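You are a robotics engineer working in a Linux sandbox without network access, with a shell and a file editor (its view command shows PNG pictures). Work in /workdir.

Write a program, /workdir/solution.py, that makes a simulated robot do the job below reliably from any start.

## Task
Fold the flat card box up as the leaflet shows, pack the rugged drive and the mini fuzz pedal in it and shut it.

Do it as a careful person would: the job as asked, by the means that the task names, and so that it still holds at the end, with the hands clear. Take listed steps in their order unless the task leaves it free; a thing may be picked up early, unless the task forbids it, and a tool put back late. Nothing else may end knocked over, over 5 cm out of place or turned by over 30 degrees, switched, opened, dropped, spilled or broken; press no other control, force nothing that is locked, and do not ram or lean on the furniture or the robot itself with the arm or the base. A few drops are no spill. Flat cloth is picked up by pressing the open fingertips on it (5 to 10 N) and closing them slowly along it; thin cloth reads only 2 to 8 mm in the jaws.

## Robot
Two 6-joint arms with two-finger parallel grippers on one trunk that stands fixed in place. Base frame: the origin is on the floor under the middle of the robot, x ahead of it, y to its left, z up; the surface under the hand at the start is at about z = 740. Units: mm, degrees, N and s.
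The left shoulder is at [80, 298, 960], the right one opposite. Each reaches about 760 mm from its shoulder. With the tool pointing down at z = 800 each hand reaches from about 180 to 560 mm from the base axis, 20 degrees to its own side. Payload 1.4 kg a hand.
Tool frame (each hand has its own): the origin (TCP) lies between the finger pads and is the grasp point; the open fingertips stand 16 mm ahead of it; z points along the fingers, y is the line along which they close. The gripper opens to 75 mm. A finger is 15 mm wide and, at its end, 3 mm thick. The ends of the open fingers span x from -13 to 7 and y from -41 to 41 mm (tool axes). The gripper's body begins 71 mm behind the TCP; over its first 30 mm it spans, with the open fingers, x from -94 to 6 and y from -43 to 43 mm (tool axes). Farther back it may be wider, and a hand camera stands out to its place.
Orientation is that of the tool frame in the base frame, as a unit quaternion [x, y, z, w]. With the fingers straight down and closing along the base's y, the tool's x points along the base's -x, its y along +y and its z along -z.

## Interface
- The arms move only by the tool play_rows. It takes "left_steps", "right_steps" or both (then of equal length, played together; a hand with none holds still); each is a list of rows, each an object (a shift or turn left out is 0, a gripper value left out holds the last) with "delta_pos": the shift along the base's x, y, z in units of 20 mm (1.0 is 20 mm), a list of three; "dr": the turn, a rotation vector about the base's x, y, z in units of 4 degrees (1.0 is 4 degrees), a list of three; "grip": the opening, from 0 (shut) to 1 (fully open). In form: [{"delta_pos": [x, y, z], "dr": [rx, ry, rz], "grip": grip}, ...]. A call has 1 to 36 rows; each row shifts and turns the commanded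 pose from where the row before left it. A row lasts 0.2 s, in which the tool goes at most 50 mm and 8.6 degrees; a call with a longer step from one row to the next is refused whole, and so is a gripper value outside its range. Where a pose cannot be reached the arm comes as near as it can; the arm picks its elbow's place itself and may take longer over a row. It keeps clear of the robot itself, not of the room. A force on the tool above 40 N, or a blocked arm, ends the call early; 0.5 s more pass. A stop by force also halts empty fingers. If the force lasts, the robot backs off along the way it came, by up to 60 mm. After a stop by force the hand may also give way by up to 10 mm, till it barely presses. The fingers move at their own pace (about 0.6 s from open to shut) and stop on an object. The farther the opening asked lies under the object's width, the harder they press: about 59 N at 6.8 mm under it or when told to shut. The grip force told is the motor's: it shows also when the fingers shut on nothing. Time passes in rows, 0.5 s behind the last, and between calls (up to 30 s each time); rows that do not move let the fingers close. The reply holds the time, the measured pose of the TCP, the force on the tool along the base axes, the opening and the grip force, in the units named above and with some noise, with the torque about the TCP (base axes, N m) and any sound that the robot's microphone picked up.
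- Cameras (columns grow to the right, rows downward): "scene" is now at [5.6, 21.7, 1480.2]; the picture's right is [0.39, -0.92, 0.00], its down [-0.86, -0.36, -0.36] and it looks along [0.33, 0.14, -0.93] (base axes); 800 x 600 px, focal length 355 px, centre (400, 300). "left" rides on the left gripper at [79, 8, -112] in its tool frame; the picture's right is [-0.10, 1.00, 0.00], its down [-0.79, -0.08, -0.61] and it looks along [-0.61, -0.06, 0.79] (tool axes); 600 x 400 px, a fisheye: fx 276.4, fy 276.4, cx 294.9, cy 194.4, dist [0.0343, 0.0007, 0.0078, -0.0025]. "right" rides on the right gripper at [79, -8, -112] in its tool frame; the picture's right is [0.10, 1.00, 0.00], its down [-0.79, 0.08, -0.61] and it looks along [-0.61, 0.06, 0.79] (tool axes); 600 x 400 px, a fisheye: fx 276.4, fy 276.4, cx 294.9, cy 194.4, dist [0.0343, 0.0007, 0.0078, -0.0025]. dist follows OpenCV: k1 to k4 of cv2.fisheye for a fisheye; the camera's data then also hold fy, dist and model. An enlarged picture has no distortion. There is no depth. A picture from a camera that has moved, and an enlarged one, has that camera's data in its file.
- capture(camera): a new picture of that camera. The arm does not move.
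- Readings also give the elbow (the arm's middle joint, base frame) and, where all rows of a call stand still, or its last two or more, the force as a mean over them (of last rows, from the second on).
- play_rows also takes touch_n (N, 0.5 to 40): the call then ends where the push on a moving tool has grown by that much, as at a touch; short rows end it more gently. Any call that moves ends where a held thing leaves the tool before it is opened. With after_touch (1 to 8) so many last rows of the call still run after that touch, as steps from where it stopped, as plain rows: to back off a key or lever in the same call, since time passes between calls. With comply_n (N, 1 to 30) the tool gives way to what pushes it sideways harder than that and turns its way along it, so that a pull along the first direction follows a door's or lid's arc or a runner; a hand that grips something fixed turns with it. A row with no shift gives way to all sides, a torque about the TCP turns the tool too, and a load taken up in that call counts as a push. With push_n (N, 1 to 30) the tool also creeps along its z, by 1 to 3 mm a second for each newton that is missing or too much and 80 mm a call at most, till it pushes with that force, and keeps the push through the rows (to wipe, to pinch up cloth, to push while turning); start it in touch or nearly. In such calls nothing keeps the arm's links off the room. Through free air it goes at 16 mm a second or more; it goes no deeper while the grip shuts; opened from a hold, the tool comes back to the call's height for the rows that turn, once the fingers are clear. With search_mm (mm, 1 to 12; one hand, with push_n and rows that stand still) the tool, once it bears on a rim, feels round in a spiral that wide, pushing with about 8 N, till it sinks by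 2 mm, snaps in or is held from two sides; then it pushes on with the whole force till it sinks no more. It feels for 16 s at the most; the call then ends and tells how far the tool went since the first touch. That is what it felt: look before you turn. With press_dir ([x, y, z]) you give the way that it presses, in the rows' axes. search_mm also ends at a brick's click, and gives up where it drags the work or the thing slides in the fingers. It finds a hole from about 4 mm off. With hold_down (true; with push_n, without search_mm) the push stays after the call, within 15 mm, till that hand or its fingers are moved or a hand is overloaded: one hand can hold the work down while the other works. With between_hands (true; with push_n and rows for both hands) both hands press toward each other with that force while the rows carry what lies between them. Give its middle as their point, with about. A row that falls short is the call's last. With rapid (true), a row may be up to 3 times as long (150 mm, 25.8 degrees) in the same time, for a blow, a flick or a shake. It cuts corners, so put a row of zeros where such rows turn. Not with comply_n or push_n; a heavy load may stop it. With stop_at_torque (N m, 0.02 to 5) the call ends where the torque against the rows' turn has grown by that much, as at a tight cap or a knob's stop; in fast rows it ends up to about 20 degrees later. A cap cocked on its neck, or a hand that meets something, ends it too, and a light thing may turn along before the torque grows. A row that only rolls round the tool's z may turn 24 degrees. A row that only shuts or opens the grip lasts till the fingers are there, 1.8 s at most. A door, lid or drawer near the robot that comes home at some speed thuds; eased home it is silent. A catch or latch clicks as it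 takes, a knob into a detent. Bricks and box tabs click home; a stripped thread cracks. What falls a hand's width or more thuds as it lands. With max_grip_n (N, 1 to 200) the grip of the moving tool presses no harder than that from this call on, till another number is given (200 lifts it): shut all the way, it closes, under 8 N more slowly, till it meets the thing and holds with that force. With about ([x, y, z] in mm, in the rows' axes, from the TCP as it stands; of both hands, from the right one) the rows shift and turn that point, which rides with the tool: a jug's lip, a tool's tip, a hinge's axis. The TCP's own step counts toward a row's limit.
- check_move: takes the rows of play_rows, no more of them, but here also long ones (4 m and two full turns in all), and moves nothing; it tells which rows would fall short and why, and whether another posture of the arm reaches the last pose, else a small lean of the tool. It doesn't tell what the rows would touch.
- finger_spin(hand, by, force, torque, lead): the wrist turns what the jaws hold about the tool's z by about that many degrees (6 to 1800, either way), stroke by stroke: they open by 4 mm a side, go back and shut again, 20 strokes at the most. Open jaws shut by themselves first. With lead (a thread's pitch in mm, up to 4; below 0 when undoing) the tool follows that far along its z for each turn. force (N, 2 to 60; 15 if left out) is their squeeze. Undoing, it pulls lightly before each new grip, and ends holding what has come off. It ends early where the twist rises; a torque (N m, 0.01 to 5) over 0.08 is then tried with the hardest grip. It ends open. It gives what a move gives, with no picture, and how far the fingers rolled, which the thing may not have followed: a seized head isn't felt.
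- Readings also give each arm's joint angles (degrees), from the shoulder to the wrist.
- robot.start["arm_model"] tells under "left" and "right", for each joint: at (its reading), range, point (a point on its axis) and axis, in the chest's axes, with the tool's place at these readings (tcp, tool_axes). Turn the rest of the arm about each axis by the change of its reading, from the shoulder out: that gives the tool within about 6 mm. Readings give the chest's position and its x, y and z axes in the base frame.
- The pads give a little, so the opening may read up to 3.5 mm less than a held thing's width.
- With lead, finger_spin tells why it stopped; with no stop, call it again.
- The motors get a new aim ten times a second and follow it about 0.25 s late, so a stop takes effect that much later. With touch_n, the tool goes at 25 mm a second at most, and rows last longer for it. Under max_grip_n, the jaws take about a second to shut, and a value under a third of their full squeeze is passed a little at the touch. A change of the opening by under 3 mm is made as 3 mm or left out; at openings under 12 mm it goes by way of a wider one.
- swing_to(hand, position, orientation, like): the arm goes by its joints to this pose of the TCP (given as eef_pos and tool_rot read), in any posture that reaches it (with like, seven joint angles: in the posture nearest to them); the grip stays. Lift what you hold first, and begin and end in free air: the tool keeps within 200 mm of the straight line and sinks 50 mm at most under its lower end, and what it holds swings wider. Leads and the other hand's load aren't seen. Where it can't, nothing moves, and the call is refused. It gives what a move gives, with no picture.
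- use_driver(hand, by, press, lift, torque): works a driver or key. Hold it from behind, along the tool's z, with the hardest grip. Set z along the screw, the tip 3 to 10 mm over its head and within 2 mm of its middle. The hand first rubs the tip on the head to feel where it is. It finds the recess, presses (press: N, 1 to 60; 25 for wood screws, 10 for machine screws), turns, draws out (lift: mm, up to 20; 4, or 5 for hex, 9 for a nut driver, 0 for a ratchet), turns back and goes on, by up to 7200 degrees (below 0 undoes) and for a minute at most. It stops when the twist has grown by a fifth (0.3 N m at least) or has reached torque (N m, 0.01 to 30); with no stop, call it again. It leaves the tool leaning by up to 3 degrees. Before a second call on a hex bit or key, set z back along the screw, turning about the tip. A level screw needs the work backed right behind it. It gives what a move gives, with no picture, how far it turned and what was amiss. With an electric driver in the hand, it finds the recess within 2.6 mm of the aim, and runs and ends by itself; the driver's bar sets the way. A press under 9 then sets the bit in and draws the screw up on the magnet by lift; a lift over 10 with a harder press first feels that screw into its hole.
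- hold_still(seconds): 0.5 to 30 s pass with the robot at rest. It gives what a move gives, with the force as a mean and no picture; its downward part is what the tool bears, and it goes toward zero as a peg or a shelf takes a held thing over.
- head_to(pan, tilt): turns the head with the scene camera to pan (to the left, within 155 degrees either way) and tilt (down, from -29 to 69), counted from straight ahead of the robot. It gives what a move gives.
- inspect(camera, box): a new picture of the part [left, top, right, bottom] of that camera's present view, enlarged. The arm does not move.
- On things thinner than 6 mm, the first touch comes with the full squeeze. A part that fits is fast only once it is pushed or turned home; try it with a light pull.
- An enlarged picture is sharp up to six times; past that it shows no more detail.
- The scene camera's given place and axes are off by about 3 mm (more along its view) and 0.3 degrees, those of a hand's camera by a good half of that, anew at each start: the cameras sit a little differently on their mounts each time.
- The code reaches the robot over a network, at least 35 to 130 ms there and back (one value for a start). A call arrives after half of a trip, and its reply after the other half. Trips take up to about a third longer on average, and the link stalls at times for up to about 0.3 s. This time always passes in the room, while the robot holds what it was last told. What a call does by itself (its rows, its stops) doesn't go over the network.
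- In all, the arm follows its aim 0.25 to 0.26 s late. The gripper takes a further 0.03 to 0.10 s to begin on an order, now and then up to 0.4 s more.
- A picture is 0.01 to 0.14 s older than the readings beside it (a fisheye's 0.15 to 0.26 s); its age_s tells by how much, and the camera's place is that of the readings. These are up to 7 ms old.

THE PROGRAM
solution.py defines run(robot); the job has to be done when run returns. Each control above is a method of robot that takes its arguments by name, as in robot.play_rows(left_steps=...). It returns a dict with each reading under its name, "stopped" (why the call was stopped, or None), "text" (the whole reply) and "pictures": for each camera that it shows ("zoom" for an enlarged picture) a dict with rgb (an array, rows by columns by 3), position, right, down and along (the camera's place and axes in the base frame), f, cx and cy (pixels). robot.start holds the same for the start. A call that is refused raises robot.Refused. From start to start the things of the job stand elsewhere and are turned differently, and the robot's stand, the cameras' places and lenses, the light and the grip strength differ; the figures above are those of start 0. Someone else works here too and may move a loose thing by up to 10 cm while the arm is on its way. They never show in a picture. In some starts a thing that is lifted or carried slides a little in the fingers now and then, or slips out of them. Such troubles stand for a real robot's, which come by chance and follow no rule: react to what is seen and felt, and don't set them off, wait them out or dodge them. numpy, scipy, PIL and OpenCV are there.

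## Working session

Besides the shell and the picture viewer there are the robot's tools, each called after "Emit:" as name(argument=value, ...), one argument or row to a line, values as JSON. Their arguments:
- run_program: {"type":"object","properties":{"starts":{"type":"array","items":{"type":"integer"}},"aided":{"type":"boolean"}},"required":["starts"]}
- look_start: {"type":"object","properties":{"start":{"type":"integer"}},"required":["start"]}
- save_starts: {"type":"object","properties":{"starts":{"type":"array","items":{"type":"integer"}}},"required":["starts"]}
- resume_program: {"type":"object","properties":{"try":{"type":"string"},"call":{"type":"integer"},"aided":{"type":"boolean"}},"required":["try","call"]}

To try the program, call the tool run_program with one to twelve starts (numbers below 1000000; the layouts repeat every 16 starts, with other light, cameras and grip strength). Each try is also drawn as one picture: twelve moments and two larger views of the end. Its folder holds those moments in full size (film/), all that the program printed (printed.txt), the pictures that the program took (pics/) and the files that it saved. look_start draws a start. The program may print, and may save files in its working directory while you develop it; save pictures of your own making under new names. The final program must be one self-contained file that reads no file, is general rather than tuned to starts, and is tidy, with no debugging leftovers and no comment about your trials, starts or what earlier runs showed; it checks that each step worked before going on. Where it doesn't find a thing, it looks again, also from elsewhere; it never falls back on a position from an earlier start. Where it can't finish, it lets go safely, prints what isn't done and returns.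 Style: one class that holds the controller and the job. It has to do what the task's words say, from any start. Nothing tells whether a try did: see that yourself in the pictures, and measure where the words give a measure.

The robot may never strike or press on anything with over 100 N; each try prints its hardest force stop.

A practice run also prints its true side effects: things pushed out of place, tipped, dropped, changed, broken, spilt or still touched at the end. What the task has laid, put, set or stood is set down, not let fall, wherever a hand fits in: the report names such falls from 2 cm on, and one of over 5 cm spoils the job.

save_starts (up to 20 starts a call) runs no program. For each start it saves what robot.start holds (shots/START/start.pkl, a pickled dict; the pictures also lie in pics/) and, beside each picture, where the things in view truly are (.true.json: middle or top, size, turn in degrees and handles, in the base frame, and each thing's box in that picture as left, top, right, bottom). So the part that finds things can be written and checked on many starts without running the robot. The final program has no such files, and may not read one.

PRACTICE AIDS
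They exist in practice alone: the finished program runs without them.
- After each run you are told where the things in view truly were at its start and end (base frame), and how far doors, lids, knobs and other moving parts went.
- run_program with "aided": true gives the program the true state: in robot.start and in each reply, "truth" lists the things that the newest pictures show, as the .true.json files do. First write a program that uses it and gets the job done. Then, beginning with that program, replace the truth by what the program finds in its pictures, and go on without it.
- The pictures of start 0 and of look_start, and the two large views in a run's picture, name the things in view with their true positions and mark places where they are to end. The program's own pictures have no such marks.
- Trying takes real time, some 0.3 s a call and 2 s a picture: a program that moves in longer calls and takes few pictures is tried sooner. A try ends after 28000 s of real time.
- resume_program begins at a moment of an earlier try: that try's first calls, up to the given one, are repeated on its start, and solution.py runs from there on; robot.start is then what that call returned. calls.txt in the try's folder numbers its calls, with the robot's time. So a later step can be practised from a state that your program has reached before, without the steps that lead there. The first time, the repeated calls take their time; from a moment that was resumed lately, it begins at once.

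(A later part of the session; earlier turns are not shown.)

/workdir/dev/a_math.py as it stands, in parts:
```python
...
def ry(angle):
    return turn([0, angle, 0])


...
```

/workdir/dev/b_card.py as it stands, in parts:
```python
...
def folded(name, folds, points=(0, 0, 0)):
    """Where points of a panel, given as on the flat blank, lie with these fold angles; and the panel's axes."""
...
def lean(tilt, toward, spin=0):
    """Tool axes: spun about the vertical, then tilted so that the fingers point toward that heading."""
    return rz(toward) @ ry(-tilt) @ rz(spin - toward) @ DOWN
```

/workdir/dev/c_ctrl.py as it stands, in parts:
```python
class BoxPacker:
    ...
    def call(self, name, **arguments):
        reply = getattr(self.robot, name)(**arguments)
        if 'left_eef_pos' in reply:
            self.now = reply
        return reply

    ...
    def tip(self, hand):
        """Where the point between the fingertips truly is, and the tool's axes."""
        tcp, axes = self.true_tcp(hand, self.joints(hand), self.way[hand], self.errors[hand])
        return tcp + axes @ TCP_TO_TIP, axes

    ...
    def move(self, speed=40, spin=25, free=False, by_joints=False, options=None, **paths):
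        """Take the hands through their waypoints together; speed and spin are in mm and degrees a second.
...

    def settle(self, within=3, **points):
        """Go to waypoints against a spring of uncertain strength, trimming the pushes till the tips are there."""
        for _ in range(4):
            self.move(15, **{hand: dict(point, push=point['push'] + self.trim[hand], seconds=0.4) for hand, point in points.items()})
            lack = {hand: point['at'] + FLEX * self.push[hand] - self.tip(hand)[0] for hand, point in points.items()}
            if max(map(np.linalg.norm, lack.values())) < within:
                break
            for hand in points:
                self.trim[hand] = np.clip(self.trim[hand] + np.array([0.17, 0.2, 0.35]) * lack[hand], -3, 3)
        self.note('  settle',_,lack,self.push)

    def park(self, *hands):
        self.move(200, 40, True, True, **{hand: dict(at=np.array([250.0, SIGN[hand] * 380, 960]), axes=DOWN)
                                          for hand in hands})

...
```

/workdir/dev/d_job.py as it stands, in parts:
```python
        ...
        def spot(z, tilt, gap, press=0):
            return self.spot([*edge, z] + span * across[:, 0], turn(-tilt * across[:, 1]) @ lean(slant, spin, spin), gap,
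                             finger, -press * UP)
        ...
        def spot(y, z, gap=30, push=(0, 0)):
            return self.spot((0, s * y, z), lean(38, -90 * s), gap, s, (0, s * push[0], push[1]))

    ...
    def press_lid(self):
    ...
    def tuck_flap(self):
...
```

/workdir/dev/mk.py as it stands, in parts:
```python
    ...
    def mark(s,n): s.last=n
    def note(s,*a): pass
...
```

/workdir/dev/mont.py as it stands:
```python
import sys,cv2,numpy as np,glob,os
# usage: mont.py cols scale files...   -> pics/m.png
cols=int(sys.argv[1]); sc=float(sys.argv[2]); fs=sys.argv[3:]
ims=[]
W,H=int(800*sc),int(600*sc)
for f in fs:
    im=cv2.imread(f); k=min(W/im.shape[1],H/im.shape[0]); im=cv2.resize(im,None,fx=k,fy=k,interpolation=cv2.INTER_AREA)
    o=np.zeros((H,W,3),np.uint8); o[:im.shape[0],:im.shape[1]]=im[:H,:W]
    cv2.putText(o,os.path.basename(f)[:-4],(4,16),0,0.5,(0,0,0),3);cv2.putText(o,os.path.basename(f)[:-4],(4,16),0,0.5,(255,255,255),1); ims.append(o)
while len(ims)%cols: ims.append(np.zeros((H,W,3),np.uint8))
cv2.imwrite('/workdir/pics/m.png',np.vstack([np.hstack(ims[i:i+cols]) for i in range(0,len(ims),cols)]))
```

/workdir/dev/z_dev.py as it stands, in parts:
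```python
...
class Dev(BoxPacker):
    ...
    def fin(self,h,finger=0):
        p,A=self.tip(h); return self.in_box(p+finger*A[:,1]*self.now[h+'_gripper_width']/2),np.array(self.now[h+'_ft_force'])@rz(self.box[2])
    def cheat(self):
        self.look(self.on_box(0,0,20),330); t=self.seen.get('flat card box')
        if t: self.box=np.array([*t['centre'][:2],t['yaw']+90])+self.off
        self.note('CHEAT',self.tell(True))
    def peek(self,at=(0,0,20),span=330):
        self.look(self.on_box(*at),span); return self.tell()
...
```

```bash
cd /workdir && cat dev/d_job.py dev/z_dev.py; cat dev/e12.py; cat dev/mk.py dev/show.sh
```

```text
    # ---- the job

    def drag_blank(self, goal):
        """Press on the flat blank with both hands and slide it to the goal pose."""
        start = self.box.copy()
        count = int(max(np.linalg.norm((goal - start)[:2]) / 20, abs(goal[2] - start[2]) / 8)) + 1
        poses = np.linspace(start, goal, count + 1)
        tracks, axes = {}, {}
        for hand in HANDS:
            tracks[hand] = [np.array([*pose[:2], TABLE]) + rz(pose[2]) @ [35, SIGN[hand] * 108, CARD] for pose in poses]
            axes[hand] = self.leaning(hand, tracks[hand], 5)
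        self.move(150, 40, True, True, **{hand: dict(at=tracks[hand][0] + 50 * UP, axes=axes[hand], gap=0) for hand in HANDS})
        self.move(50, 25, True, **{hand: dict(at=tracks[hand][0] + 6 * UP, axes=axes[hand]) for hand in HANDS})
        paths = {}
        for hand, track in tracks.items():
            paths[hand] = [dict(at=track[0], axes=axes[hand], push=-8 * UP)]
            for last, at in zip(track, track[1:]):
                paths[hand].append(dict(at=at, push=3.5 * (at - last) / (np.linalg.norm(at - last) + 1) - 8 * UP))
            paths[hand] += [dict(seconds=0.4), dict(push=-3 * UP), dict(at=track[-1] + 40 * UP, push=0 * UP)]
        self.move(30, **paths)

    def travel(self, **spots):
        self.move(150, 40, True, True, **spots)

    def rise(self, hand, height=85):
        """Take the push off and go straight up."""
        at, axes = self.tip(hand)
        self.move(80, 25, **{hand: [dict(at=at, push=0 * UP), dict(at=np.r_[at[:2], max(at[2], TABLE + height)])]})

    def hold_floor(self, hand, x, y, tilt=35, spin=0, toward=90):
        """Press the box to the table."""
        axes = lean(tilt, -toward * SIGN[hand], -spin * SIGN[hand])
        self.travel(**{hand: self.spot((x, y, 85), axes)})
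        self.move(80, 25, True, **{hand: self.spot((x, y, 12), axes)})
        self.move(30, **{hand: self.spot((x, y, 5), axes, push=-20 * UP)})

    def pry(self, hand, edge, inward, spin, roll, grip=12, span=65):
        """Bend a flat panel a little off the table: one finger presses beyond its crease, the other pad lifts its edge.

        inward is the heading from the point on the edge toward the crease, spin the tool's heading."""
        across = rz(inward)
        finger = 1 if (lean(0, 0, spin)[:, 1] @ across[:, 0]) > 0 else -1

        def spot(z, tilt, gap, press=0):
            return self.spot([*edge, z] + span * across[:, 0], turn(-tilt * across[:, 1]) @ lean(slant, spin, spin), gap,
                             finger, -press * UP)
        for slant in range(0, 41, 4):
            point = spot(CARD, -roll, span)
            if self.reaches(hand, point['at'], point['axes'], 7):
                break
        tilt, level = 4, 2.1
        self.travel(**{hand: spot(75, tilt, span + 9)})
        self.move(60, 25, True, **{hand: spot(25, tilt, span + 9)})
        self.go(hand, **spot(12, tilt, span + 9), speed=30, within=2)
        for _ in range(6):
            self.move(20, 5, **{hand: [spot(CARD, tilt, span + 9, 19), dict(seconds=0.4)]})
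            lack = level - np.degrees(self.tip(hand)[1][:, 2] @ rz(self.box[2]) @ across[:, 0]) / cosd(slant)
            self.note('pressed',tilt,level-lack,self.fin(hand,finger)[0],self.fin(hand,-finger)[0])
            if abs(lack) < 0.5:
                break
            tilt += np.clip(1.5 * lack, -2, 2)
        self.move(**{hand: [dict(spot(CARD, tilt, span, 19), gap=span - 9), dict(seconds=0.8)]})
        self.note('gripped',self.now[hand+'_gripper_width'],self.now[hand+'_finger_force'],self.fin(hand,finger)[0],self.fin(hand,-finger)[0],self.peek())
        self.move(20, 10, options=dict(max_grip_n=grip), **{hand: [
            dict(spot(CARD, tilt - 4, span, 19), gap=span - 13), dict(spot(CARD, tilt - 7, span, 19), gap=span - 34),
            dict(spot(CARD, -roll, span - 8, 19), gap=span - 34), dict(seconds=2)]})
        self.note('pried',slant,self.now[hand+'_gripper_width'],self.now[hand+'_finger_force'],self.fin(hand,finger)[0],self.fin(hand,-finger)[0],self.peek())
        held = self.now[hand + '_gripper_width'] > span - 29
        self.move(40, options=dict(max_grip_n=200), **{hand: [spot(CARD, -roll, 75, 12), spot(25, -roll, 75), spot(75, 0, 75)]})
        return held

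    def fold_side(self, hand, most=150):
        s = SIGN[hand]

        def spot(y, z, gap=30, push=(0, 0)):
            return self.spot((0, s * y, z), lean(38, -90 * s), gap, s, (0, s * push[0], push[1]))

        def arc(angle):
            along, normal = np.array([cosd(angle), sind(angle)]), np.array([-sind(angle), cosd(angle)])
            slope = max(angle, 52)
            at = [91.4, 1.5] + 43.6 * along - 1.5 * normal - 11 * np.array([cosd(slope), sind(slope)])
            return spot(*at, 30, np.interp(angle, [15, 50, 135, 150], [4, 5, 6.5, 12]) * normal - along)
        self.travel(**{hand: spot(146, 75)})
        self.move(60, 30, True, **{hand: [spot(146, 20), spot(142, 8)]})
        self.move(15, **{hand: [spot(141, 1, push=(0, -2)), spot(128, 2, push=(-3, -1.5)), spot(126, 4, push=(-3, 1))]})
        self.follow(hand, [arc(angle) for angle in (20, 35, 50, 65, 80, 95, 108, 121, 133, 142, most)])
        self.call('hold_still', seconds=5)
        self.note('held',*self.fin(hand,s),self.peek((0,s*100,0),200))
        self.move(30, **{hand: [arc(135), dict(arc(115), push=0.5 * arc(115)['push']), dict(arc(90), push=0 * UP), spot(115, 50), spot(115, 85)]})

    def fold_ear(self, hand, end):
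        """Sweep an ear (end -1 at the front, 1 at the back) round till it nearly lies against its side."""
        s = SIGN[hand]
        side = rx(-3 * s)

        def arc(angle, back=0, up=0, force=0.0):
            tilt = np.interp(angle, [70, 130], [18, -8])
            axes = side @ (lean(tilt, -45 * s, 52 * s) if end < 0 else rx(-s * tilt) @ lean(8, 0))
            along = side @ [end * cosd(angle), -s * sind(angle), 0]
            normal = side @ [-end * sind(angle), -s * cosd(angle), 0]
            height = np.interp(angle, [60, 110], [14, 22])
            at = ([end * 63.1, s * 91.4, 1.5 + up] + height * side[:, 2] + 38 * along
                  - (1.5 + back + finger_reach(axes, normal, 42 - height)) * normal)
            return self.spot(at, axes, push=force * normal)
        self.travel(**{hand: arc(-18, 10, 65)})
        self.move(60, 25, True, **{hand: arc(-18, 10)})
        self.move(25, **{hand: [arc(angle, force=0.8) for angle in np.linspace(-15, 160 + 5 * end, 13)]})
        self.call('hold_still', seconds=4)
        self.move(40, **{hand: [arc(150), arc(150, 0, 30), arc(150, 0, 65)]})

    def inner_wall(self, angles, run=44.3):
        """A point on the inner wall's outer face, run mm from its crease, and the directions along and into it."""
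        ways = np.array([[-cosd(angle), 0, sind(angle)] for angle in np.cumsum(angles)])
        normal = np.cross([0, 1, 0], ways[2])
        return [-66.6, 50, 1.5] + [43.2, 6.6, run] @ ways - 1.5 * normal, ways[2], normal

    def raise_front(self):
        def lift(front, depth, force=1.0, off=0):
            edge = self.inner_wall((front, min(front / 2, 6) * force, min(front / 2, 5) * force))[0]
            inward = [-66.6, 50, 1.5] - edge
            inward /= np.linalg.norm(inward)
            way = np.cross(inward, [0, 1, 0])
            tilt = np.interp(front, [0, 50, 90], [8, 20, 14])
            at = edge - depth * ry(-tilt)[:, 2] - [off, 0, 0]
            push = np.interp(front, [0, 10, 30], [-1.5, 3.3, 2.8]) * way + np.interp(front, [12, 55], [5.5, 0]) * inward
            return self.spot(at, ry(-tilt) @ rx(-np.interp(front, [25, 60], [0, 20])) @ lean(0, 0, -90),
                             np.interp(front, [30, 70], [70, 42]), -1, force * push, way=way)

        def crease(top, push):
            at, along, normal = self.inner_wall((90, top, 6), 15)
            return self.spot(at, ry(-12) @ rx(-20) @ lean(0, 0, -90), 42, -1, (push[0], 0, push[1]), way=normal)
        self.travel(left=lift(0, -75, 0, -2))
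        self.move(50, 25, True, left=[lift(0, -35, 0, 6), lift(0, -6, 0, 6)])
        self.move(15, left=[dict(lift(0, 0, 0, 5), push=-2 * UP), dict(lift(0, 1), seconds=1)])
        for a in ((12,16),(20,17),(32,18),(46,21),(60,25),(75,29),(88,30)):
            self.follow('left',[lift(*a)],most=2); self.note(a,*self.fin('left',-1),self.peek((-70,20,30),250))
        self.mark('upright')
        for a in ((12,(6,-2)),(25,(7,-5)),(40,(6.5,-8)),(55,(5,-11)),(70,(3,-14)),(82,(1.5,-16)),(90,(1,-17))):
            self.move(15,left=[crease(*a),dict(seconds=.6)]); self.note(a,self.planned['left'][0]-self.tip('left')[0],self.peek((-70,20,30),250))
        self.move(30, left=[dict(seconds=3), crease(70, (2, -6)), crease(50, (0, 0))])
        at, axes = self.tip('left')
        self.move(50, left=[dict(at=at + rz(self.box[2]) @ [-35, 0, 5]), dict(at=at + rz(self.box[2]) @ [-35, 0, 50])])

    def lock_front(self):
        hand='left'

        def roll_over(angles, tilt, push, off=0, up=0):
            edge, along, normal = self.inner_wall(angles, 32)
            at = edge - off * normal + [-np.interp(sum(angles), [90, 130, 200], [6, 3, 0]), 0, up]
            gap = min(52, at[0] + 68) if sum(angles) > 190 else np.interp(angles[0], [60, 85], [0, 52])
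            return self.spot(at, ry(-tilt) @ rx(-22) @ lean(0, 0, -90), gap, 1, (push[0], 0, push[1]))
        self.travel(**{hand: roll_over((50, 48, 2), 15, (0, 0), 10, 40)})
        self.move(50, 25, True, **{hand: roll_over((50, 48, 2), 15, (0, 0), 10)})
        for a in (((62,55,3),15,(1.5,-1)),((78,66,6),15,(2,-3.5)),((90,80,10),12,(2,-7)),((90,86,25),10,(0.5,-10)),((90,86,40),5,(0,-11))):
            self.move(20,**{hand:[roll_over(*a),dict(seconds=.6)]}); self.note(a,self.planned[hand][0]-self.tip(hand)[0],self.peek((-50,0,30),250))
        self.mark('over')
        for a in (((90,86,55),3,(0,-10)),((90,86,70),0,(0,-7)),((90,86,85),0,(0,-6))):
            self.move(10,**{hand:[roll_over(*a),dict(seconds=.6)]}); self.note(a,self.planned[hand][0]-self.tip(hand)[0],self.now[hand+'_gripper_width'],self.peek((-50,0,30),250))
        self.move(10,**{hand:[dict(roll_over((90,90,90),0,(0,-8)),gap=5),dict(seconds=1)]}); self.note(*self.fin(hand),self.now[hand+'_gripper_width'],self.peek((-50,0,30),250))
        self.mark('squeezed')
        self.move(30,left=[dict(push=0*UP),dict(gap=40),self.spot((-63,50,90),rx(-22)@lean(0,0,-90),40)])

    def tip_tray(self):
        """Tip the tray back by its front wall, so that the table bends the back wall's crease."""
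        def spot(angle=0, up=0, gap=0, force=0):
            crease = np.array([66.6, 0, 1.5])
            return self.spot(crease + ry(angle) @ ([-63.3, 30, 12 + up] - crease), ry(angle) @ lean(10, -90, -90), gap,
                             push=-force * UP)
        self.travel(left=spot(0, 70, 40))
        self.go('left', **spot(0, 0, 40), within=2)
        self.move(25, 15, left=[spot(), dict(seconds=0.6), spot(8, force=5), spot(20, force=6), spot(32, force=6), dict(seconds=2)])
        self.note('tipped',self.peek())
        self.move(25, 15, left=[spot(20, force=4), spot(8, force=1), spot(force=1), spot(gap=40)])
        self.rise('left')

    def wing_grip(self, hand, back, lid, wing=0, gap=0, out=0, push=(0, 0, 0)):
        """The waypoint at which a hand has the upper corner of its wing between the jaws."""
        s = SIGN[hand]
        at, axes = folded(hand + ' wing', {'back': back, 'lid': lid, hand + ' wing': wing}, (194, s * 109, 1.5))
        axes = axes @ ry(90) @ lean(36, -90 * s, -90 * s)
        return self.spot(at - out * axes[:, 2], axes, gap, push=push)

    def raise_lid(self):
        def lift(back, force=2.2, out=0, up=0):
            at, lid = folded('lid', dict(back=back, lid=min(back / 3, 8)), (185, 122.6, 0))
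            axes = lean(np.interp(back, [4, 22, 35], [45, 62, 68]), -70 - back / 6, -np.interp(back, [0, 90], [12, 96]))
            return self.spot(at + np.interp(back, [22, 45], [17, 32]) * axes[:, 2] + [0, out, up], axes, 40, 1,
                             force * lid[:, 2] - [0, 0.5 * force * cosd(back), 0], way=lid[:, 2])
        self.travel(left=lift(4, 0, 24, 75))
        self.move(60, 25, True, left=lift(4, 0, 24, 6))
        self.move(25, left=[lift(4, -1.5, 22), lift(4, -1, -6)])
        for b in (12,22,35,50,65,80,90):
            self.follow('left',[lift(b)],most=1.5,within=6,speed=35); self.note(b,self.planned['left'][0]-self.tip('left')[0],self.peek((80,0,60),400))
        self.move(20, left=[self.wing_grip('left', 90, 6, 0, 12, push=(-1.5, 0, 0)), dict(seconds=0.4), dict(gap=0), dict(seconds=0.6)])
        self.note('pinched',self.now['left_gripper_width'],self.planned['left'][0]-self.tip('left')[0],self.peek((80,0,60),400))

    def fold_flap(self):
        def grip(back, lid, flap, gap=0, out=0):
            at, axes = folded('flap', dict(back=back, lid=lid, flap=flap), (250, -30, 1.5))
            axes = axes @ ry(90) @ lean(24, 90, 90)
            return self.spot(at - out * axes[:, 2], axes, gap)

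        def both(*steps):
            self.move(40, 20, left=[dict(self.wing_clamp('left', 170, 0, 0, 0, *step[:2]), push=-2 * UP) for step in steps],
                      right=[grip(*step) for step in steps])
        self.travel(right=grip(90, 6, 0, 55, 60))
        self.go('right', **grip(90, 6, 0, 55), within=2)
        self.move(right=[grip(90, 6, 0), dict(seconds=0.6)])
        self.note('flap',self.now['right_gripper_width'],self.peek((80,0,100),400))
        both((88, 3, 25), (85, 0, 50), (82, 0, 75), (80, 0, 95))
        self.call('hold_still', seconds=4)
        self.note('flap',self.now['right_gripper_width'],[self.planned[h][0]-self.tip(h)[0] for h in HANDS],self.peek((80,0,100),400))
        both((84, 0, 75), (88, 0, 55))
        self.move(50, right=[grip(88, 0, 55, 24), grip(88, 0, 55, 24, 40)])

    def crease_flap(self, steps):
        def squeeze(flap, gap, force=0.0, up=0):
            at, _ = folded('flap', dict(back=88, flap=flap), (256, -35, 0))
            return self.spot(at + (up + 2) * UP, lean(36, 88, 88), gap, 1, -force * UP)
        self.move(80, 35, True, right=squeeze(52, 44, up=35))
        self.go('right', **squeeze(52, 44, up=14), speed=30, within=2)
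        for step in steps:
            self.move(15, right=[squeeze(*step), dict(seconds=0.4)])
            self.note(step,self.now['right_gripper_width'],self.now['right_finger_force'],[self.planned[h][0]-self.tip(h)[0] for h in HANDS],self.peek((60,0,120),260))
        self.call('hold_still', seconds=5)
        self.move(25, right=[squeeze(135, 28, 1), squeeze(100, 42), squeeze(90, 44, up=30)])

    def wing_clamp(self, hand, wing, gap, force=0.0, out=0, back=90, lid=4):
        """The waypoint at which the near fingertip bears on the wing, the far finger being behind the lid."""
        s = SIGN[hand]
        at, _ = folded(hand + ' wing', {'back': back, 'lid': lid, hand + ' wing': wing}, (182, s * 111, 0))
        axes = ry(90 - back - lid) @ lean(55, -88 * s, -88 * s)
        return self.spot(at + [0, s * (out + 3), 0], axes, gap, -s, (0, -s * force, 0))

    def fold_wing(self, hand):
        s, other = SIGN[hand], OTHER[hand]

        def brace(force):
            return dict(push=rz(self.box[2]) @ [-1.5, s * force, -3])
        self.move(40, 20, **{hand: [self.wing_grip(hand, 90, 4, w) for w in range(15, 136, 15)] + [dict(seconds=3)], other: brace(0)})
        self.note(hand,self.now[hand+'_gripper_width'],self.peek((60,0,80),300))
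        self.move(50, 25, **{hand: [self.wing_grip(hand, 90, 4, *step) for step in ((115,), (95,), (70,), (70, 24), (70, 24, 45))]})
        self.note('released',self.peek((60,0,80),300))
        self.move(80, 35, True, **{hand: [self.wing_grip(hand, 90, 4, 20, 40, 60), self.wing_clamp(hand, 68, 42, out=35)]})
        self.go(hand, **self.wing_clamp(hand, 68, 42, out=12), speed=30, within=2)
        self.mark(hand+' beside')
        for step in ((70, 42, 0.5), (90, 40, 3), (110, 32, 4), (130, 24, 4), (150, 16, 3), (170, 0, 1)):
            self.move(15, **{hand: [self.wing_clamp(hand, *step), dict(seconds=0.4)], other: brace(step[2])})
            self.note(step,self.now[hand+'_gripper_width'],self.now[hand+'_finger_force'],[self.planned[h][0]-self.tip(h)[0] for h in HANDS],self.peek((60,0,80),300))

    def carry(self, hand, width, start, goal, pitch, height=56):
        """Take an item from one pose (x, y, z, heading) to another and set it down."""
        def spot(pose, up, gap, press=0):
            return dict(at=np.array(pose[:3]) + (5 + up) * UP + rz(pose[3]) @ [pitch / 8, 0, 0], gap=gap,
                        axes=lean(pitch, pose[3], pose[3]), push=-press * UP)
        self.travel(**{hand: spot(start, 75, 75)})
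        self.go(hand, **spot(start, 25, 75), within=3)
        self.move(40, 25, True, **{hand: spot(start, 0, 75)})
        self.move(**{hand: [spot(start, 0, 0), dict(seconds=0.6)]})
        self.note('grip',self.now[hand+'_gripper_width'])
        beside = [*self.on_box(-15, -170), self.box[2]]
        self.move(100, 35, True, **{hand: [spot(start, height, 0), spot(beside, height, 0), spot(goal, height, 0)]})
        self.go(hand, **spot(goal, 45, 0), within=3)
        self.note('over',self.now[hand+'_gripper_width'],self.fin(hand))
        self.go(hand, **spot(goal, 8, 0), speed=40, within=2)
        self.note('low',self.fin(hand))
        self.move(20, **{hand: [spot(goal, -1, 0), dict(seconds=0.4), dict(gap=width + 12), dict(seconds=0.6)]})
        self.note('down',self.fin(hand),self.peek())
        self.move(60, **{hand: [spot(goal, 60, width + 12), spot(beside, 70, 75)]})
        self.note(self.peek(),[(self.in_box(self.truth[n]['centre']),self.truth[n]['yaw']) for n in ('rugged drive','mini fuzz pedal') if n in self.truth])


    def pull_lid(self, back, lid):
        """Hook the lid's top with the far finger and bring it over the tray."""
        def hook(back, lid, force=0.0, behind=0, up=0):
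            slant = max(0, 105 - back - lid)
            at, axes = folded('lid', dict(back=back, lid=lid), (232.6 - 22 * cosd(slant), 12, -22 * sind(slant)))
            return self.spot(at + [behind, 0, up], lean(33, -62, -85), 75, 1, force * np.minimum(axes[:, 2], [1, 0, 0]))
        self.travel(left=hook(back, lid, 0, 25, 75))
        self.move(60, 25, True, left=hook(back, lid, 0, 25))
        for step in ((back + 10, lid, 0.4), (85, 6, 1), (90, 20, 1.8), (90, 35, 2), (90, 48, 2), (90, 62, 2.2)):
            self.move(40, left=hook(*step)); self.note(step,self.planned['left'][0]-self.tip('left')[0],self.peek((30,0,60),300))

    def press_lid(self):
        def press(lid, force):
            return self.spot(folded('lid', dict(back=90, lid=lid), (210.6, 12, 0))[0], lean(33, -90, -88), 75, 1, -force * UP)
        for step in ((68,1),(75,2),(82,3),(90,5),(90,10)):
            self.move(15,left=[press(*step),dict(seconds=1)]); self.note(step,self.fin('left',1)[0],self.peek((0,0,50),260))
        self.call('hold_still', seconds=5)
        for step in ((90,0),(85,0),(78,0),(68,0)):
            self.move(15,left=[press(*step),dict(seconds=1)]); self.note(step,self.fin('left',1)[0],self.peek((0,0,50),260))

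    def on_lid(self, hand, lid, run, force=0.0, up=0):
        s = SIGN[hand]
        at, axes = folded('lid', dict(back=90, lid=lid), (109.6 + run, s * 8, -3))
        return self.spot(at + up * UP, lean(42, -88 * s), push=force * axes[:, 2])

    def tuck_flap(self):
        def tuck(lid, flap, force=0.0, down=0.0, off=0):
            at, axes = folded('flap', dict(back=90, lid=lid, flap=flap), (254, 3, -3 - off))
            return self.spot(at, lean(46, -62, -80), push=force * axes[:, 2] - down * UP)

        def both(*step):
            point, anchor = tuck(*step), self.on_lid('right', step[0], 60, 1.5)
            anchor['push'][:2] = -0.5 * point['push'][:2]
            self.settle(left=point, right=anchor)
            self.note(step,[self.planned[h][0]-self.tip(h)[0] for h in HANDS],self.peek((0,0,50),260))
        self.travel(right=self.on_lid('right', 62, 60, 0, 50)); self.trim={h:np.zeros(3) for h in HANDS}
        self.go('right', **self.on_lid('right', 62, 60, 0, 10), within=3)
        self.go('right', **self.on_lid('right', 63, 60), speed=15, within=2)
        self.rise('left', 125)
        self.note('anchored',self.planned['right'][0]-self.tip('right')[0],self.peek((0,0,50),260))
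        self.go('left', **tuck(62, 52, off=30))
        self.go('left', **tuck(62, 52, off=8), within=2)
        self.mark('anchored')
        for step in ((62, 55, 0.3), (62, 70, 2), (62, 90, 4), (62, 108, 5.5), (72, 106, 5, 0.3), (80, 102, 4.5, 0.5)):
            both(*step)
        self.mark('tucked')
        self.move(20, left=[tuck(80, 95), tuck(80, 95, off=12)])
        self.rise('left')
        self.note('let go',self.peek((0,0,50),260))
        self.move(15, right=[self.on_lid('right', 85, 60, 8), self.on_lid('right', 90, 60, 15), dict(seconds=3)])
        self.note('pressed',self.fin('right'),self.peek((0,0,50),260))
        self.rise('right')

STRICT=True
import pickle, base64, traceback, zlib
np.set_printoptions(precision=1, suppress=True, linewidth=220)
SHORT={'left side':'ls','right side':'rs','left front ear':'lf','right front ear':'rf','left back ear':'lb','right back ear':'rb','front wall':'F','wall top':'T','inner wall':'I','back wall':'B','lid':'L','lid flap':'fl','left lid wing':'lw','right lid wing':'rw'}
def hull(h,q,g=0):
    L,A=links(h,q); M=MIRROR if h=='right' else np.eye(3); f=M@rz(-q[0])@ry(q[1]+q[2]+q[3]-180)@[40,0,0]; t=L[4]+A@TCP_TO_TIP
    S=[(L[2],40),(L[3],40),(L[2]+f,45),(L[3]+f,45),((L[2]+L[3])/2+f,45),(.25*L[1]+.75*L[2],35)]+[(t+A@p,r) for p,r in (([-41,0,-145],36),([-65,0,-102],45),([-18,0,-102],45),([-25,g/2,-60],28),([-5,g/2,-25],14),([82,SIGN[h]*8,-128],28),([-25,-g/2,-60],28),([-5,-g/2,-25],14))]
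    return np.array([p for p,r in S]),np.array([r for p,r in S])
def clearance(ql,qr,gl=0,gr=0):
    (a,ra),(b,rb)=hull('left',ql,gl),hull('right',qr,gr); g=np.linalg.norm(a[:,None]-b,axis=2)-ra[:,None]-rb
    return round(g.min()),*map(int,np.unravel_index(g.argmin(),g.shape))
class Dev(BoxPacker):
    def clear(self,track):
        n=max(map(len,track.values())); out=[]
        for lead in (0,1):
            def row(h,k):
                q,g,p=track[h][k] if h in track else (self.joints(h),self.opening[h],self.push[h])
                w=np.clip((q-(track[h][k-1][0] if k else self.joints(h)))/.08,-1,1) if h in track else np.zeros(6)
                return q+lead*self.lead(h,q,w,p),g
            out.append(min(clearance(l[0],r[0],l[1],r[1]) for l,r in ((row('left',k),row('right',k)) for k in range(n))))
        return out
    def play(self,track,*a):
        c=self.clear(track)
        if c[0][0]<12 or c[1][0]<0: self.note('CLEAR',c)
        return super().play(track,*a)
    def __init__(self, robot):
        super().__init__(robot)
        self.n=0; self.truth={t['name']:t for t in robot.start.get('truth') or []}; self.states={}; self.shots=[]
        self.out=open('log.txt','w')
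        if STATE:
            self.__dict__.update(pickle.loads(zlib.decompress(base64.b64decode(STATE))))
    def note(self,*a):
        print(self.n,*[round(x,1) if isinstance(x,float) else x for x in a],file=self.out,flush=True)
    def dump(self):
        d={k:v for k,v in self.__dict__.items() if k not in('robot','now','out','states','shots')}
        if d['overview']: d['overview']={k:v for k,v in d['overview'].items() if np.ndim(v)<2 or k=='axes'}
        return pickle.dumps(d)
    def mark(self,name):
        self.states[name]=(self.n,self.dump()); pickle.dump(self.states,open('states.pkl','wb')); self.note('=== MARK',name,'t',self.now['t'],'F',self.now['left_ft_force'],self.now['right_ft_force'])
    def call(self,name,**kw):
        r=super().call(name,**kw); self.n+=1
        if r['stopped']: self.note('STOPPED',r['stopped'])
        extra=[l for l in r['text'].split('\n') if not l.startswith(('t:','left_','right_','left joints','right joints','chest','head pan','taken','stops so far','stopped in')) and 'times; it has' not in l]
        if extra: self.note('TEXT',extra)
        if STRICT and (r['stopped'] and 'left the tool' not in r['stopped'] or 'leant' in r['text'] or 'out of reach' in r['text']): raise RuntimeError('stop')
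        if r.get('pictures'):
            self.seen={t['name']:t for t in r.get('truth') or []}; self.truth.update(self.seen)
            for k,c in r['pictures'].items():
                self.shots.append(dict(n=self.n,cam=k,truth=self.seen,now={a:b for a,b in self.now.items() if a not in('pictures','truth','text')},state=self.dump()))
            pickle.dump(self.shots,open('shots.pkl','wb'))
        return r
    def move(self,*a,**kw):
        r=super().move(*a,**kw)
        if VERBOSE:
            for h in HANDS:
                if h in kw:
                    w=[x for x in (kw[h] if isinstance(kw[h],list) else [kw[h]]) if 'at' in x]
                    p=self.tip(h)[0]; B=rz(self.box[2]) if self.box is not None else np.eye(3)
                    self.note('  ',h[0],self.in_box(p) if self.box is not None else p,'err',(p-w[-1]['at'])@B if w else '','F',np.array(r[h+'_ft_force'])@B,'w',r[h+'_gripper_width'])
        return r
    def tell(self,full=False):
        b=self.seen.get('flat card box'); now={SHORT[k[14:]]:round(t['now']) for k,t in sorted(self.seen.items()) if k[14:] in SHORT}
        if b: now['box']=f"{[int(x) for x in b['centre']]},{b['yaw']+90:.0f},t{b['tilt']}"
        old=self.__dict__.setdefault('told',{}); out=' '.join(f'{k}={v}' for k,v in now.items() if v!=(0 if full else old.get(k,0))); old.update(now); return out
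    def fin(self,h,finger=0):
        p,A=self.tip(h); return self.in_box(p+finger*A[:,1]*self.now[h+'_gripper_width']/2),np.array(self.now[h+'_ft_force'])@rz(self.box[2])
    def cheat(self):
        self.look(self.on_box(0,0,20),330); t=self.seen.get('flat card box')
        if t: self.box=np.array([*t['centre'][:2],t['yaw']+90])+self.off
        self.note('CHEAT',self.tell(True))
    def peek(self,at=(0,0,20),span=330):
        self.look(self.on_box(*at),span); return self.tell()
    def snap(self,label='',at=(0,0,20),span=330,cam=None,box=None):
        if cam and box: self.call('inspect',camera=cam,box=box)
        elif cam: self.call('capture',camera=cam)
        else: self.look(self.on_box(*at),span)
        self.note('SNAP',label,self.tell())

def run(robot):
    d=Dev(robot)
    try: experiment(d)
    except Exception as e: d.note('EXC',[(f.name,f.lineno) for f in traceback.extract_tb(e.__traceback__)][1:],repr(e)); print('EXC')
    d.mark('end')
def experiment(d):
    global VERBOSE
    VERBOSE=False
    d.crease_flap(((55,44,0.5),(75,42,2.5),(95,38,4),(115,32,4.5),(130,24,4.5),(150,16,3),(170,0,1)))
    d.park('right'); d.note(d.peek((60,0,80),300))
    d.move(30,left=[d.wing_clamp('left',*s,80,0) for s in ((170,0,0,0),(150,30,0,0),(110,50,0,0),(90,50,0,30))])
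    d.park('left'); d.note(d.peek((100,0,100),250)); d.cheat(); d.mark('open')
    for w,y,c,yaw in ((54,33,[481,-154],-56),(40,-36,[343,-172],107)):
        d.carry('right',w,[*c,TABLE,(yaw+180)%180-90],[*d.on_box(2,y,3),d.box[2]],12)
    d.park('right'); d.cheat(); d.mark('packed')
    d.pull_lid(46,5); d.cheat(); d.mark('over')
    d.press_lid(); d.cheat()
# mk.py experiment.py [run mark] : builds solution.py; prints the call number to resume from
import sys,pickle,base64,glob,zlib
src=''.join(open(f).read() for f in sorted(glob.glob('/workdir/dev/[a-z]_*.py')))
st=''
if len(sys.argv)>2:
    n,s=pickle.load(open(glob.glob(f'/workdir/runs/{sys.argv[2]}*')[0]+'/states.pkl','rb'))[sys.argv[3]]; st=base64.b64encode(zlib.compress(s)).decode(); print('resume call',n)
open('/workdir/solution.py','w').write(src+f'\nSTATE={st!r}\nVERBOSE=True\n'+open(sys.argv[1]).read())
# offline dry run: perfect tracking, no pictures
import os,numpy as np
if not os.environ.get('NODRY'):
  os.chdir('/tmp'); G={}; exec(compile(open('/workdir/solution.py').read(),'sol','exec'),G); H=G['HANDS']
  now={h+k:v for h in H for k,v in (('_eef_pos',[300,G['SIGN'][h]*300,1000]),('_tool_rot',[0,1,0,0]),('_gripper_width',2.2),('_finger_force',0),('_ft_force',[0,0,0]),('_wrist_torque',[0,0,0]))}; now.update(t=0,stopped=None,text='')
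  class R: start=now
  class Dry(G['Dev']):
    def joints(s,h): return s.planned[h][2] if h in s.planned else np.array([0,10,80,85,90,0.])
    def call(s,*a,**k): return now
    def look(s,*a,**k): pass
    cheat=snap=anchor=look
    def mark(s,n): s.last=n
    def note(s,*a): pass
    def tell(s,*a): return ''
    def play(s,track,*a):
        import traceback; fr=[f for f in traceback.extract_stack() if f.filename=='sol' and f.name not in('move','travel','follow','go')][-1]; w=(fr.name,fr.lineno)
        c=s.clear(track)
        if (c[0][0]<8 or c[1][0]<-5) and (w,0) not in said: said.add((w,0)); print('DRY clear',c,w)
        for h in track:
            s.push[h],s.opening[h]=track[h][-1][2],track[h][-1][1]
            for q,_,_ in track[h]:
                t,A=s.true_tcp(h,q,0,s.errors[h]); t=t+A@G['TCP_TO_TIP']
                if not s.reaches(h,t,A,2) and (w,1) not in said: said.add((w,1)); print('DRY reach',h,w,q.round(),t.round())
        return now
  said=set(); G['VERBOSE']=False
  try: G['experiment'](Dry(R))
  except Exception as e:
    import traceback; print('DRY EXC',[(f.name,f.lineno) for f in traceback.extract_tb(e.__traceback__)][1:],repr(e))
#!/bin/bash
# show.sh [n pictures] [cols] [scale] [start]: log after the first mark + montage of the last n pictures
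cd /workdir; d=$(ls -d runs/*${4:+_start$4} | tail -1); echo $d $(date +%H:%M); grep -Ev " sight |${X:-zzzz}" $d/log.txt | tail -${L:-70}
python3 dev/mont.py ${2:-3} ${3:-0.6} $(ls $d/pics/*.png | tail -${1:-6})
```

```bash
cd /workdir && python3 - <<'E'
s=open('dev/d_job.py').read()
i=s.index('    def press_lid(self):')
s=s[:i]+'''    def tuck_flap(self):
        def cage(back, lid, pitch, gap, push=(0, 0, -1)):
            at, _ = folded('lid', dict(back=back, lid=lid), (211, 12, 0))
            return self.spot(at, ry(-pitch) @ lean(29, -90, -90), gap, 1, push)
        for step in ((89,62,16,50),(88,63,16,31),(82,70,18,28),(78,78,21,27),(77,85,24,27),(80,89,29,27),(84,86,29,45),(88,87,20,60,(0,0,-3)),(90,90,20,60,(0,0,-6)),(90,90,20,60,(0,0,-12))):
            self.move(15,left=[cage(*step),dict(seconds=.4)]); self.note(step,self.now['left_gripper_width'],self.planned['left'][0]-self.tip('left')[0],self.peek((0,0,50),260))
        self.call('hold_still', seconds=5)
        self.mark('pressed')
        for step in ((90,90),(90,85),(90,78),(90,68)):
            self.move(15,left=[cage(*step,20,60,(0,0,0)),dict(seconds=1)]); self.note(step,self.fin('left',1)[0],self.peek((0,0,50),260))
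'''
open('dev/d_job.py','w').write(s)
s=open('dev/c_ctrl.py').read()
i=s.index('    def settle(');j=s.index('    def park(')
open('dev/c_ctrl.py','w').write(s[:i]+s[j:])
E
cat > dev/e13.py <<'E'
def experiment(d):
    global VERBOSE
    VERBOSE=False
    d.cheat()
    d.tuck_flap(); d.cheat()
E
python3 dev/mk.py dev/e13.py 073 over
```

```text
resume call 448
```

Emit:
resume_program(
  try="073_start13",
  call=448,
  aided=true,
)

```text
start 13: the program ran to its end; ended at 820 s after 31 calls; force stops 0; side effects: post box lid is still touched; picture: runs/074_start13/film.png
truly, at the start (base frame, mm): flat card box middle [332.0, 72.0, 741.0], turned -71.0 degrees; rugged drive middle [481.0, -154.0, 749.0], turned -56.0 degrees; flat card box inside top [333.0, 72.0, 743.0], turned -71.0 degrees; mini fuzz pedal middle [343.0, -172.0, 756.0], turned 107.0 degrees; flat card box left side middle [296.0, 179.0, 741.0], turned to 0.0 degrees (shut 90.0, open 0.0); flat card box back wall middle [415.0, 100.0, 741.0], turned to -0.0 degrees (shut 90.0, open 0.0); flat card box front wall middle [248.0, 43.0, 741.0], turned to -0.0 degrees (shut 90.0, open 0.0); flat card box left back ear middle [379.0, 207.0, 741.0], turned to 0.0 degrees (shut 90.0, open 0.0); flat card box left front ear middle [210.0, 150.0, 741.0], turned to -0.0 degrees (shut 90.0, open 0.0); flat card box wall top middle [225.0, 35.0, 741.0], turned to -0.0 degrees (shut 90.0, open 0.0); flat card box inner wall middle [202.0, 27.0, 741.0], turned to -0.0 degrees (shut 90.0, open 0.0); flat card box right side middle [368.0, -36.0, 741.0], turned to 0.0 degrees (shut 90.0, open 0.0); flat card box lid middle [494.0, 126.0, 741.0], turned to -0.0 degrees (shut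 90.0, open 0.0); flat card box right back ear middle [451.0, -7.0, 741.0], turned to 0.0 degrees (shut 90.0, open 0.0); flat card box right front ear middle [283.0, -64.0, 741.0], turned to 0.0 degrees (shut 90.0, open 0.0); flat card box left lid wing middle [464.0, 225.0, 741.0], turned to 0.0 degrees (shut 90.0, open 0.0)
truly, at the end (base frame, mm): flat card box middle [334.0, 37.0, 741.0], turned -62.0 degrees; rugged drive middle [321.0, 68.0, 752.0], turned -62.0 degrees; flat card box inside top [335.0, 38.0, 743.0], turned -62.0 degrees; mini fuzz pedal middle [352.0, 6.0, 759.0], turned 118.0 degrees; flat card box lid flap middle [292.0, 15.0, 820.0], turned to 92.1 degrees (shut 90.0, open 0.0); flat card box wall top middle [277.0, 8.0, 785.0], turned to 88.4 degrees (shut 90.0, open 0.0); flat card box lid middle [347.0, 44.0, 810.0], turned to 71.3 degrees (shut 90.0, open 0.0); flat card box left lid wing middle [300.0, 114.0, 797.0], turned to 103.0 degrees (shut 90.0, open 0.0); flat card box inner wall middle [281.0, 9.0, 764.0], turned to 90.7 degrees (shut 90.0, open 0.0); flat card box left front ear middle [247.0, 65.0, 763.0], turned to 89.5 degrees (shut 90.0, open 0.0); flat card box front wall middle [274.0, 6.0, 763.0], turned to 89.3 degrees (shut 90.0, open 0.0); flat card box left side middle [291.0, 119.0, 763.0], turned to 89.0 degrees (shut 90.0, open 0.0); flat card box left back ear middle [358.0, 127.0, 763.0], turned to 89.0 degrees (shut 90.0, open 0.0); flat card box back wall middle [394.0, 70.0, 763.0], turned to 83.9 degrees (shut 90.0, open 0.0); flat card box right lid wing middle [378.0, -34.0, 797.0], turned to 101.0 degrees (shut 90.0, open 0.0); flat card box right side middle [377.0, -44.0, 763.0], turned to 89.0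 degrees (shut 90.0, open 0.0)
truly, parts that move: flat card box left side turns from 90 (shut) to 0 (open) degrees: 0 at the start, 0 to 89 on the way, 89 at the end; flat card box back wall turns from 90 (shut) to 0 (open) degrees: -0 at the start, -0 to 90.7 on the way, 83.9 at the end; flat card box front wall turns from 90 (shut) to 0 (open) degrees: -0 at the start, -0 to 89.4 on the way, 89.3 at the end; flat card box left back ear turns from 90 (shut) to 0 (open) degrees: 0 at the start, 0 to 92.4 on the way, 89 at the end; flat card box left front ear turns from 90 (shut) to 0 (open) degrees: -0 at the start, -0 to 89.5 on the way, 89.5 at the end; flat card box wall top turns from 90 (shut) to 0 (open) degrees: -0 at the start, -0 to 88.4 on the way, 88.4 at the end; flat card box inner wall turns from 90 (shut) to 0 (open) degrees: -0 at the start, -0 to 98.7 on the way, 90.7 at the end; flat card box right side turns from 90 (shut) to 0 (open) degrees: 0 at the start, 0 to 89 on the way, 89 at the end
```

```bash
cd /workdir && dev/show.sh 15 5 0.4
```

```text
runs/074_start13 07:39
449 CHEAT B=91 F=89 I=99 lb=92 lf=90 lw=103 ls=89 L=61 fl=92 rf=90 rw=101 T=80 box=[351, 49, 741],23,t0
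451 (89, 62, 16, 50) 50.2 [-1.4 -4.4  2.8] L=64
453 (88, 63, 16, 31) 29.0 [ 3.6 -2.8  3.9] B=90 L=66 fl=99
455 (82, 70, 18, 28) 28.4 [ 6.2 -2.7  4.7] B=87 L=71 fl=104 box=[351, 50, 741],23,t0
457 (78, 78, 21, 27) 28.4 [ 5.4 -2.6  5.3] B=85 lb=89 L=77 fl=109 box=[352, 50, 741],23,t0
459 (77, 85, 24, 27) 25.7 [ 5.1 -2.7  4. ] B=86 L=82 fl=112 box=[353, 50, 741],23,t0
461 (80, 89, 29, 27) 25.7 [ 2.8 -3.5  0.7] L=86 fl=111
463 (84, 86, 29, 45) 44.6 [-10.7  -9.8  -6.6] I=98 L=85 fl=101 box=[354, 50, 741],23,t0
465 (88, 87, 20, 60, (0, 0, -3)) 59.4 [-23.7  -7.9 -15.8] B=85 L=77 fl=92 T=81 box=[348, 44, 741],26,t0
467 (90, 90, 20, 60, (0, 0, -6)) 58.7 [-27.3  -9.4 -20. ] I=96 L=78 fl=99 T=83
469 (90, 90, 20, 60, (0, 0, -12)) 59.1 [-32.6 -12.2 -11.4] B=86 I=91 L=83 fl=111 T=88
470 === MARK pressed t 809.0 F [-2.6, 4.1, 21.4] [0.7, 0.4, -1.2]
472 (90, 90) [-10.3   6.   63.1] fl=110 box=[342, 39, 741],27,t0
474 (90, 85) [-19.3   4.7  68.6] L=80 fl=102 box=[336, 37, 741],28,t0
476 (90, 78) [-24.2   8.2  73.7] B=85 L=78 fl=94 box=[334, 37, 741],28,t0
478 (90, 68) [-24.2  12.1  85.2] B=84 L=71 fl=92
479 CHEAT B=84 F=89 I=91 lb=89 lf=90 lw=103 ls=89 L=71 fl=92 rf=90 rw=101 T=88 box=[334, 37, 741],28,t0
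479 === MARK end t 820.2 F [-1.4, -2.2, -6.0] [0.3, 1.0, -0.5]
```

View /workdir/pics/m.png

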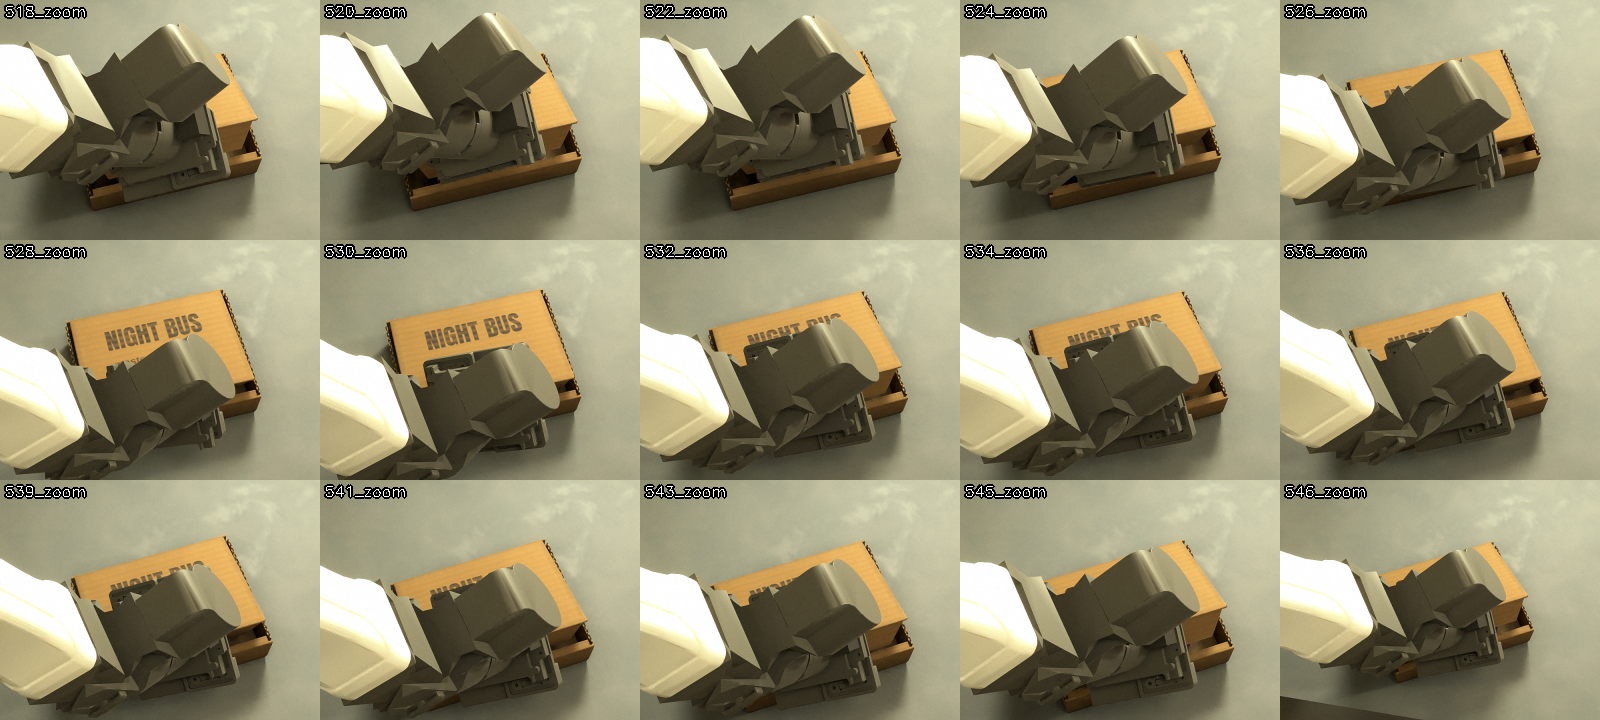

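```bash
cd /workdir && python3 - <<'E'
s=open('dev/d_job.py').read()
s=s.replace("(77,85,24,27),(80,89,29,27),(84,86,29,45),(88,87,20,60,(0,0,-3)),(90,90,20,60,(0,0,-6)),(90,90,20,60,(0,0,-12))","(77,85,22,27),(82,88,22,27),(86,86,15,32,(0,0,-1.5)),(88,87,5,32,(0,0,-3)),(90,90,0,32,(0,0,-6)),(90,90,-4,32,(0,0,-12))").replace("cage(*step,20,60,","cage(*step,0,32,")
open('dev/d_job.py','w').write(s)
E
python3 dev/mk.py dev/e13.py 073 over
```

```text
resume call 448
```

Emit:
resume_program(
  try="073_start13",
  call=448,
  aided=true,
)

```text
start 13: the program ran to its end; ended at 819 s after 31 calls; force stops 0; side effects: post box lid is still touched; picture: runs/075_start13/film.png
truly, at the start (base frame, mm): flat card box middle [332.0, 72.0, 741.0], turned -71.0 degrees; rugged drive middle [481.0, -154.0, 749.0], turned -56.0 degrees; flat card box inside top [333.0, 72.0, 743.0], turned -71.0 degrees; mini fuzz pedal middle [343.0, -172.0, 756.0], turned 107.0 degrees; flat card box left side middle [296.0, 179.0, 741.0], turned to 0.0 degrees (shut 90.0, open 0.0); flat card box back wall middle [415.0, 100.0, 741.0], turned to -0.0 degrees (shut 90.0, open 0.0); flat card box front wall middle [248.0, 43.0, 741.0], turned to -0.0 degrees (shut 90.0, open 0.0); flat card box left back ear middle [379.0, 207.0, 741.0], turned to 0.0 degrees (shut 90.0, open 0.0); flat card box left front ear middle [210.0, 150.0, 741.0], turned to -0.0 degrees (shut 90.0, open 0.0); flat card box wall top middle [225.0, 35.0, 741.0], turned to -0.0 degrees (shut 90.0, open 0.0); flat card box inner wall middle [202.0, 27.0, 741.0], turned to -0.0 degrees (shut 90.0, open 0.0); flat card box right side middle [368.0, -36.0, 741.0], turned to 0.0 degrees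 (shut 90.0, open 0.0); flat card box lid middle [494.0, 126.0, 741.0], turned to -0.0 degrees (shut 90.0, open 0.0); flat card box right back ear middle [451.0, -7.0, 741.0], turned to 0.0 degrees (shut 90.0, open 0.0); flat card box right front ear middle [283.0, -64.0, 741.0], turned to 0.0 degrees (shut 90.0, open 0.0); flat card box left lid wing middle [464.0, 225.0, 741.0], turned to 0.0 degrees (shut 90.0, open 0.0)
truly, at the end (base frame, mm): flat card box middle [352.0, 49.0, 741.0], turned -66.0 degrees; rugged drive middle [341.0, 79.0, 752.0], turned -66.0 degrees; mini fuzz pedal middle [368.0, 16.0, 759.0], turned 114.0 degrees; flat card box lid flap middle [305.0, 28.0, 805.0], turned to 91.9 degrees (shut 90.0, open 0.0); flat card box wall top middle [294.0, 23.0, 785.0], turned to 81.0 degrees (shut 90.0, open 0.0); flat card box lid middle [362.0, 53.0, 803.0], turned to 77.2 degrees (shut 90.0, open 0.0); flat card box inner wall middle [297.0, 24.0, 764.0], turned to 97.9 degrees (shut 90.0, open 0.0); flat card box front wall middle [291.0, 22.0, 763.0], turned to 89.4 degrees (shut 90.0, open 0.0); flat card box left front ear middle [268.0, 82.0, 763.0], turned to 89.5 degrees (shut 90.0, open 0.0); flat card box left lid wing middle [322.0, 127.0, 789.0], turned to 103.0 degrees (shut 90.0, open 0.0); flat card box left side middle [315.0, 132.0, 763.0], turned to 89.3 degrees (shut 90.0, open 0.0); flat card box right lid wing middle [390.0, -27.0, 789.0], turned to 100.9 degrees (shut 90.0, open 0.0); flat card box left back ear middle [383.0, 136.0, 763.0], turned to 89.2 degrees (shut 90.0, open 0.0); flat card box back wall middle [414.0, 76.0, 763.0], turned to 85.1 degrees (shut 90.0, open 0.0); flat card box right side middle [389.0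, -35.0, 763.0], turned to 89.3 degrees (shut 90.0, open 0.0); cleaner bottle cap middle [241.0, -420.0, 748.0], turned 90.0 degrees
truly, parts that move: flat card box left side turns from 90 (shut) to 0 (open) degrees: 0 at the start, 0 to 89.3 on the way, 89.3 at the end; flat card box back wall turns from 90 (shut) to 0 (open) degrees: -0 at the start, -0 to 90.7 on the way, 85.1 at the end; flat card box front wall turns from 90 (shut) to 0 (open) degrees: -0 at the start, -0 to 89.4 on the way, 89.4 at the end; flat card box left back ear turns from 90 (shut) to 0 (open) degrees: 0 at the start, 0 to 92.4 on the way, 89.2 at the end; flat card box left front ear turns from 90 (shut) to 0 (open) degrees: -0 at the start, -0 to 89.5 on the way, 89.5 at the end; flat card box wall top turns from 90 (shut) to 0 (open) degrees: -0 at the start, -0 to 81 on the way, 81 at the end; flat card box inner wall turns from 90 (shut) to 0 (open) degrees: -0 at the start, -0 to 98.7 on the way, 97.9 at the end; flat card box right side turns from 90 (shut) to 0 (open) degrees: 0 at the start, 0 to 89.3 on the way, 89.3 at the end
```

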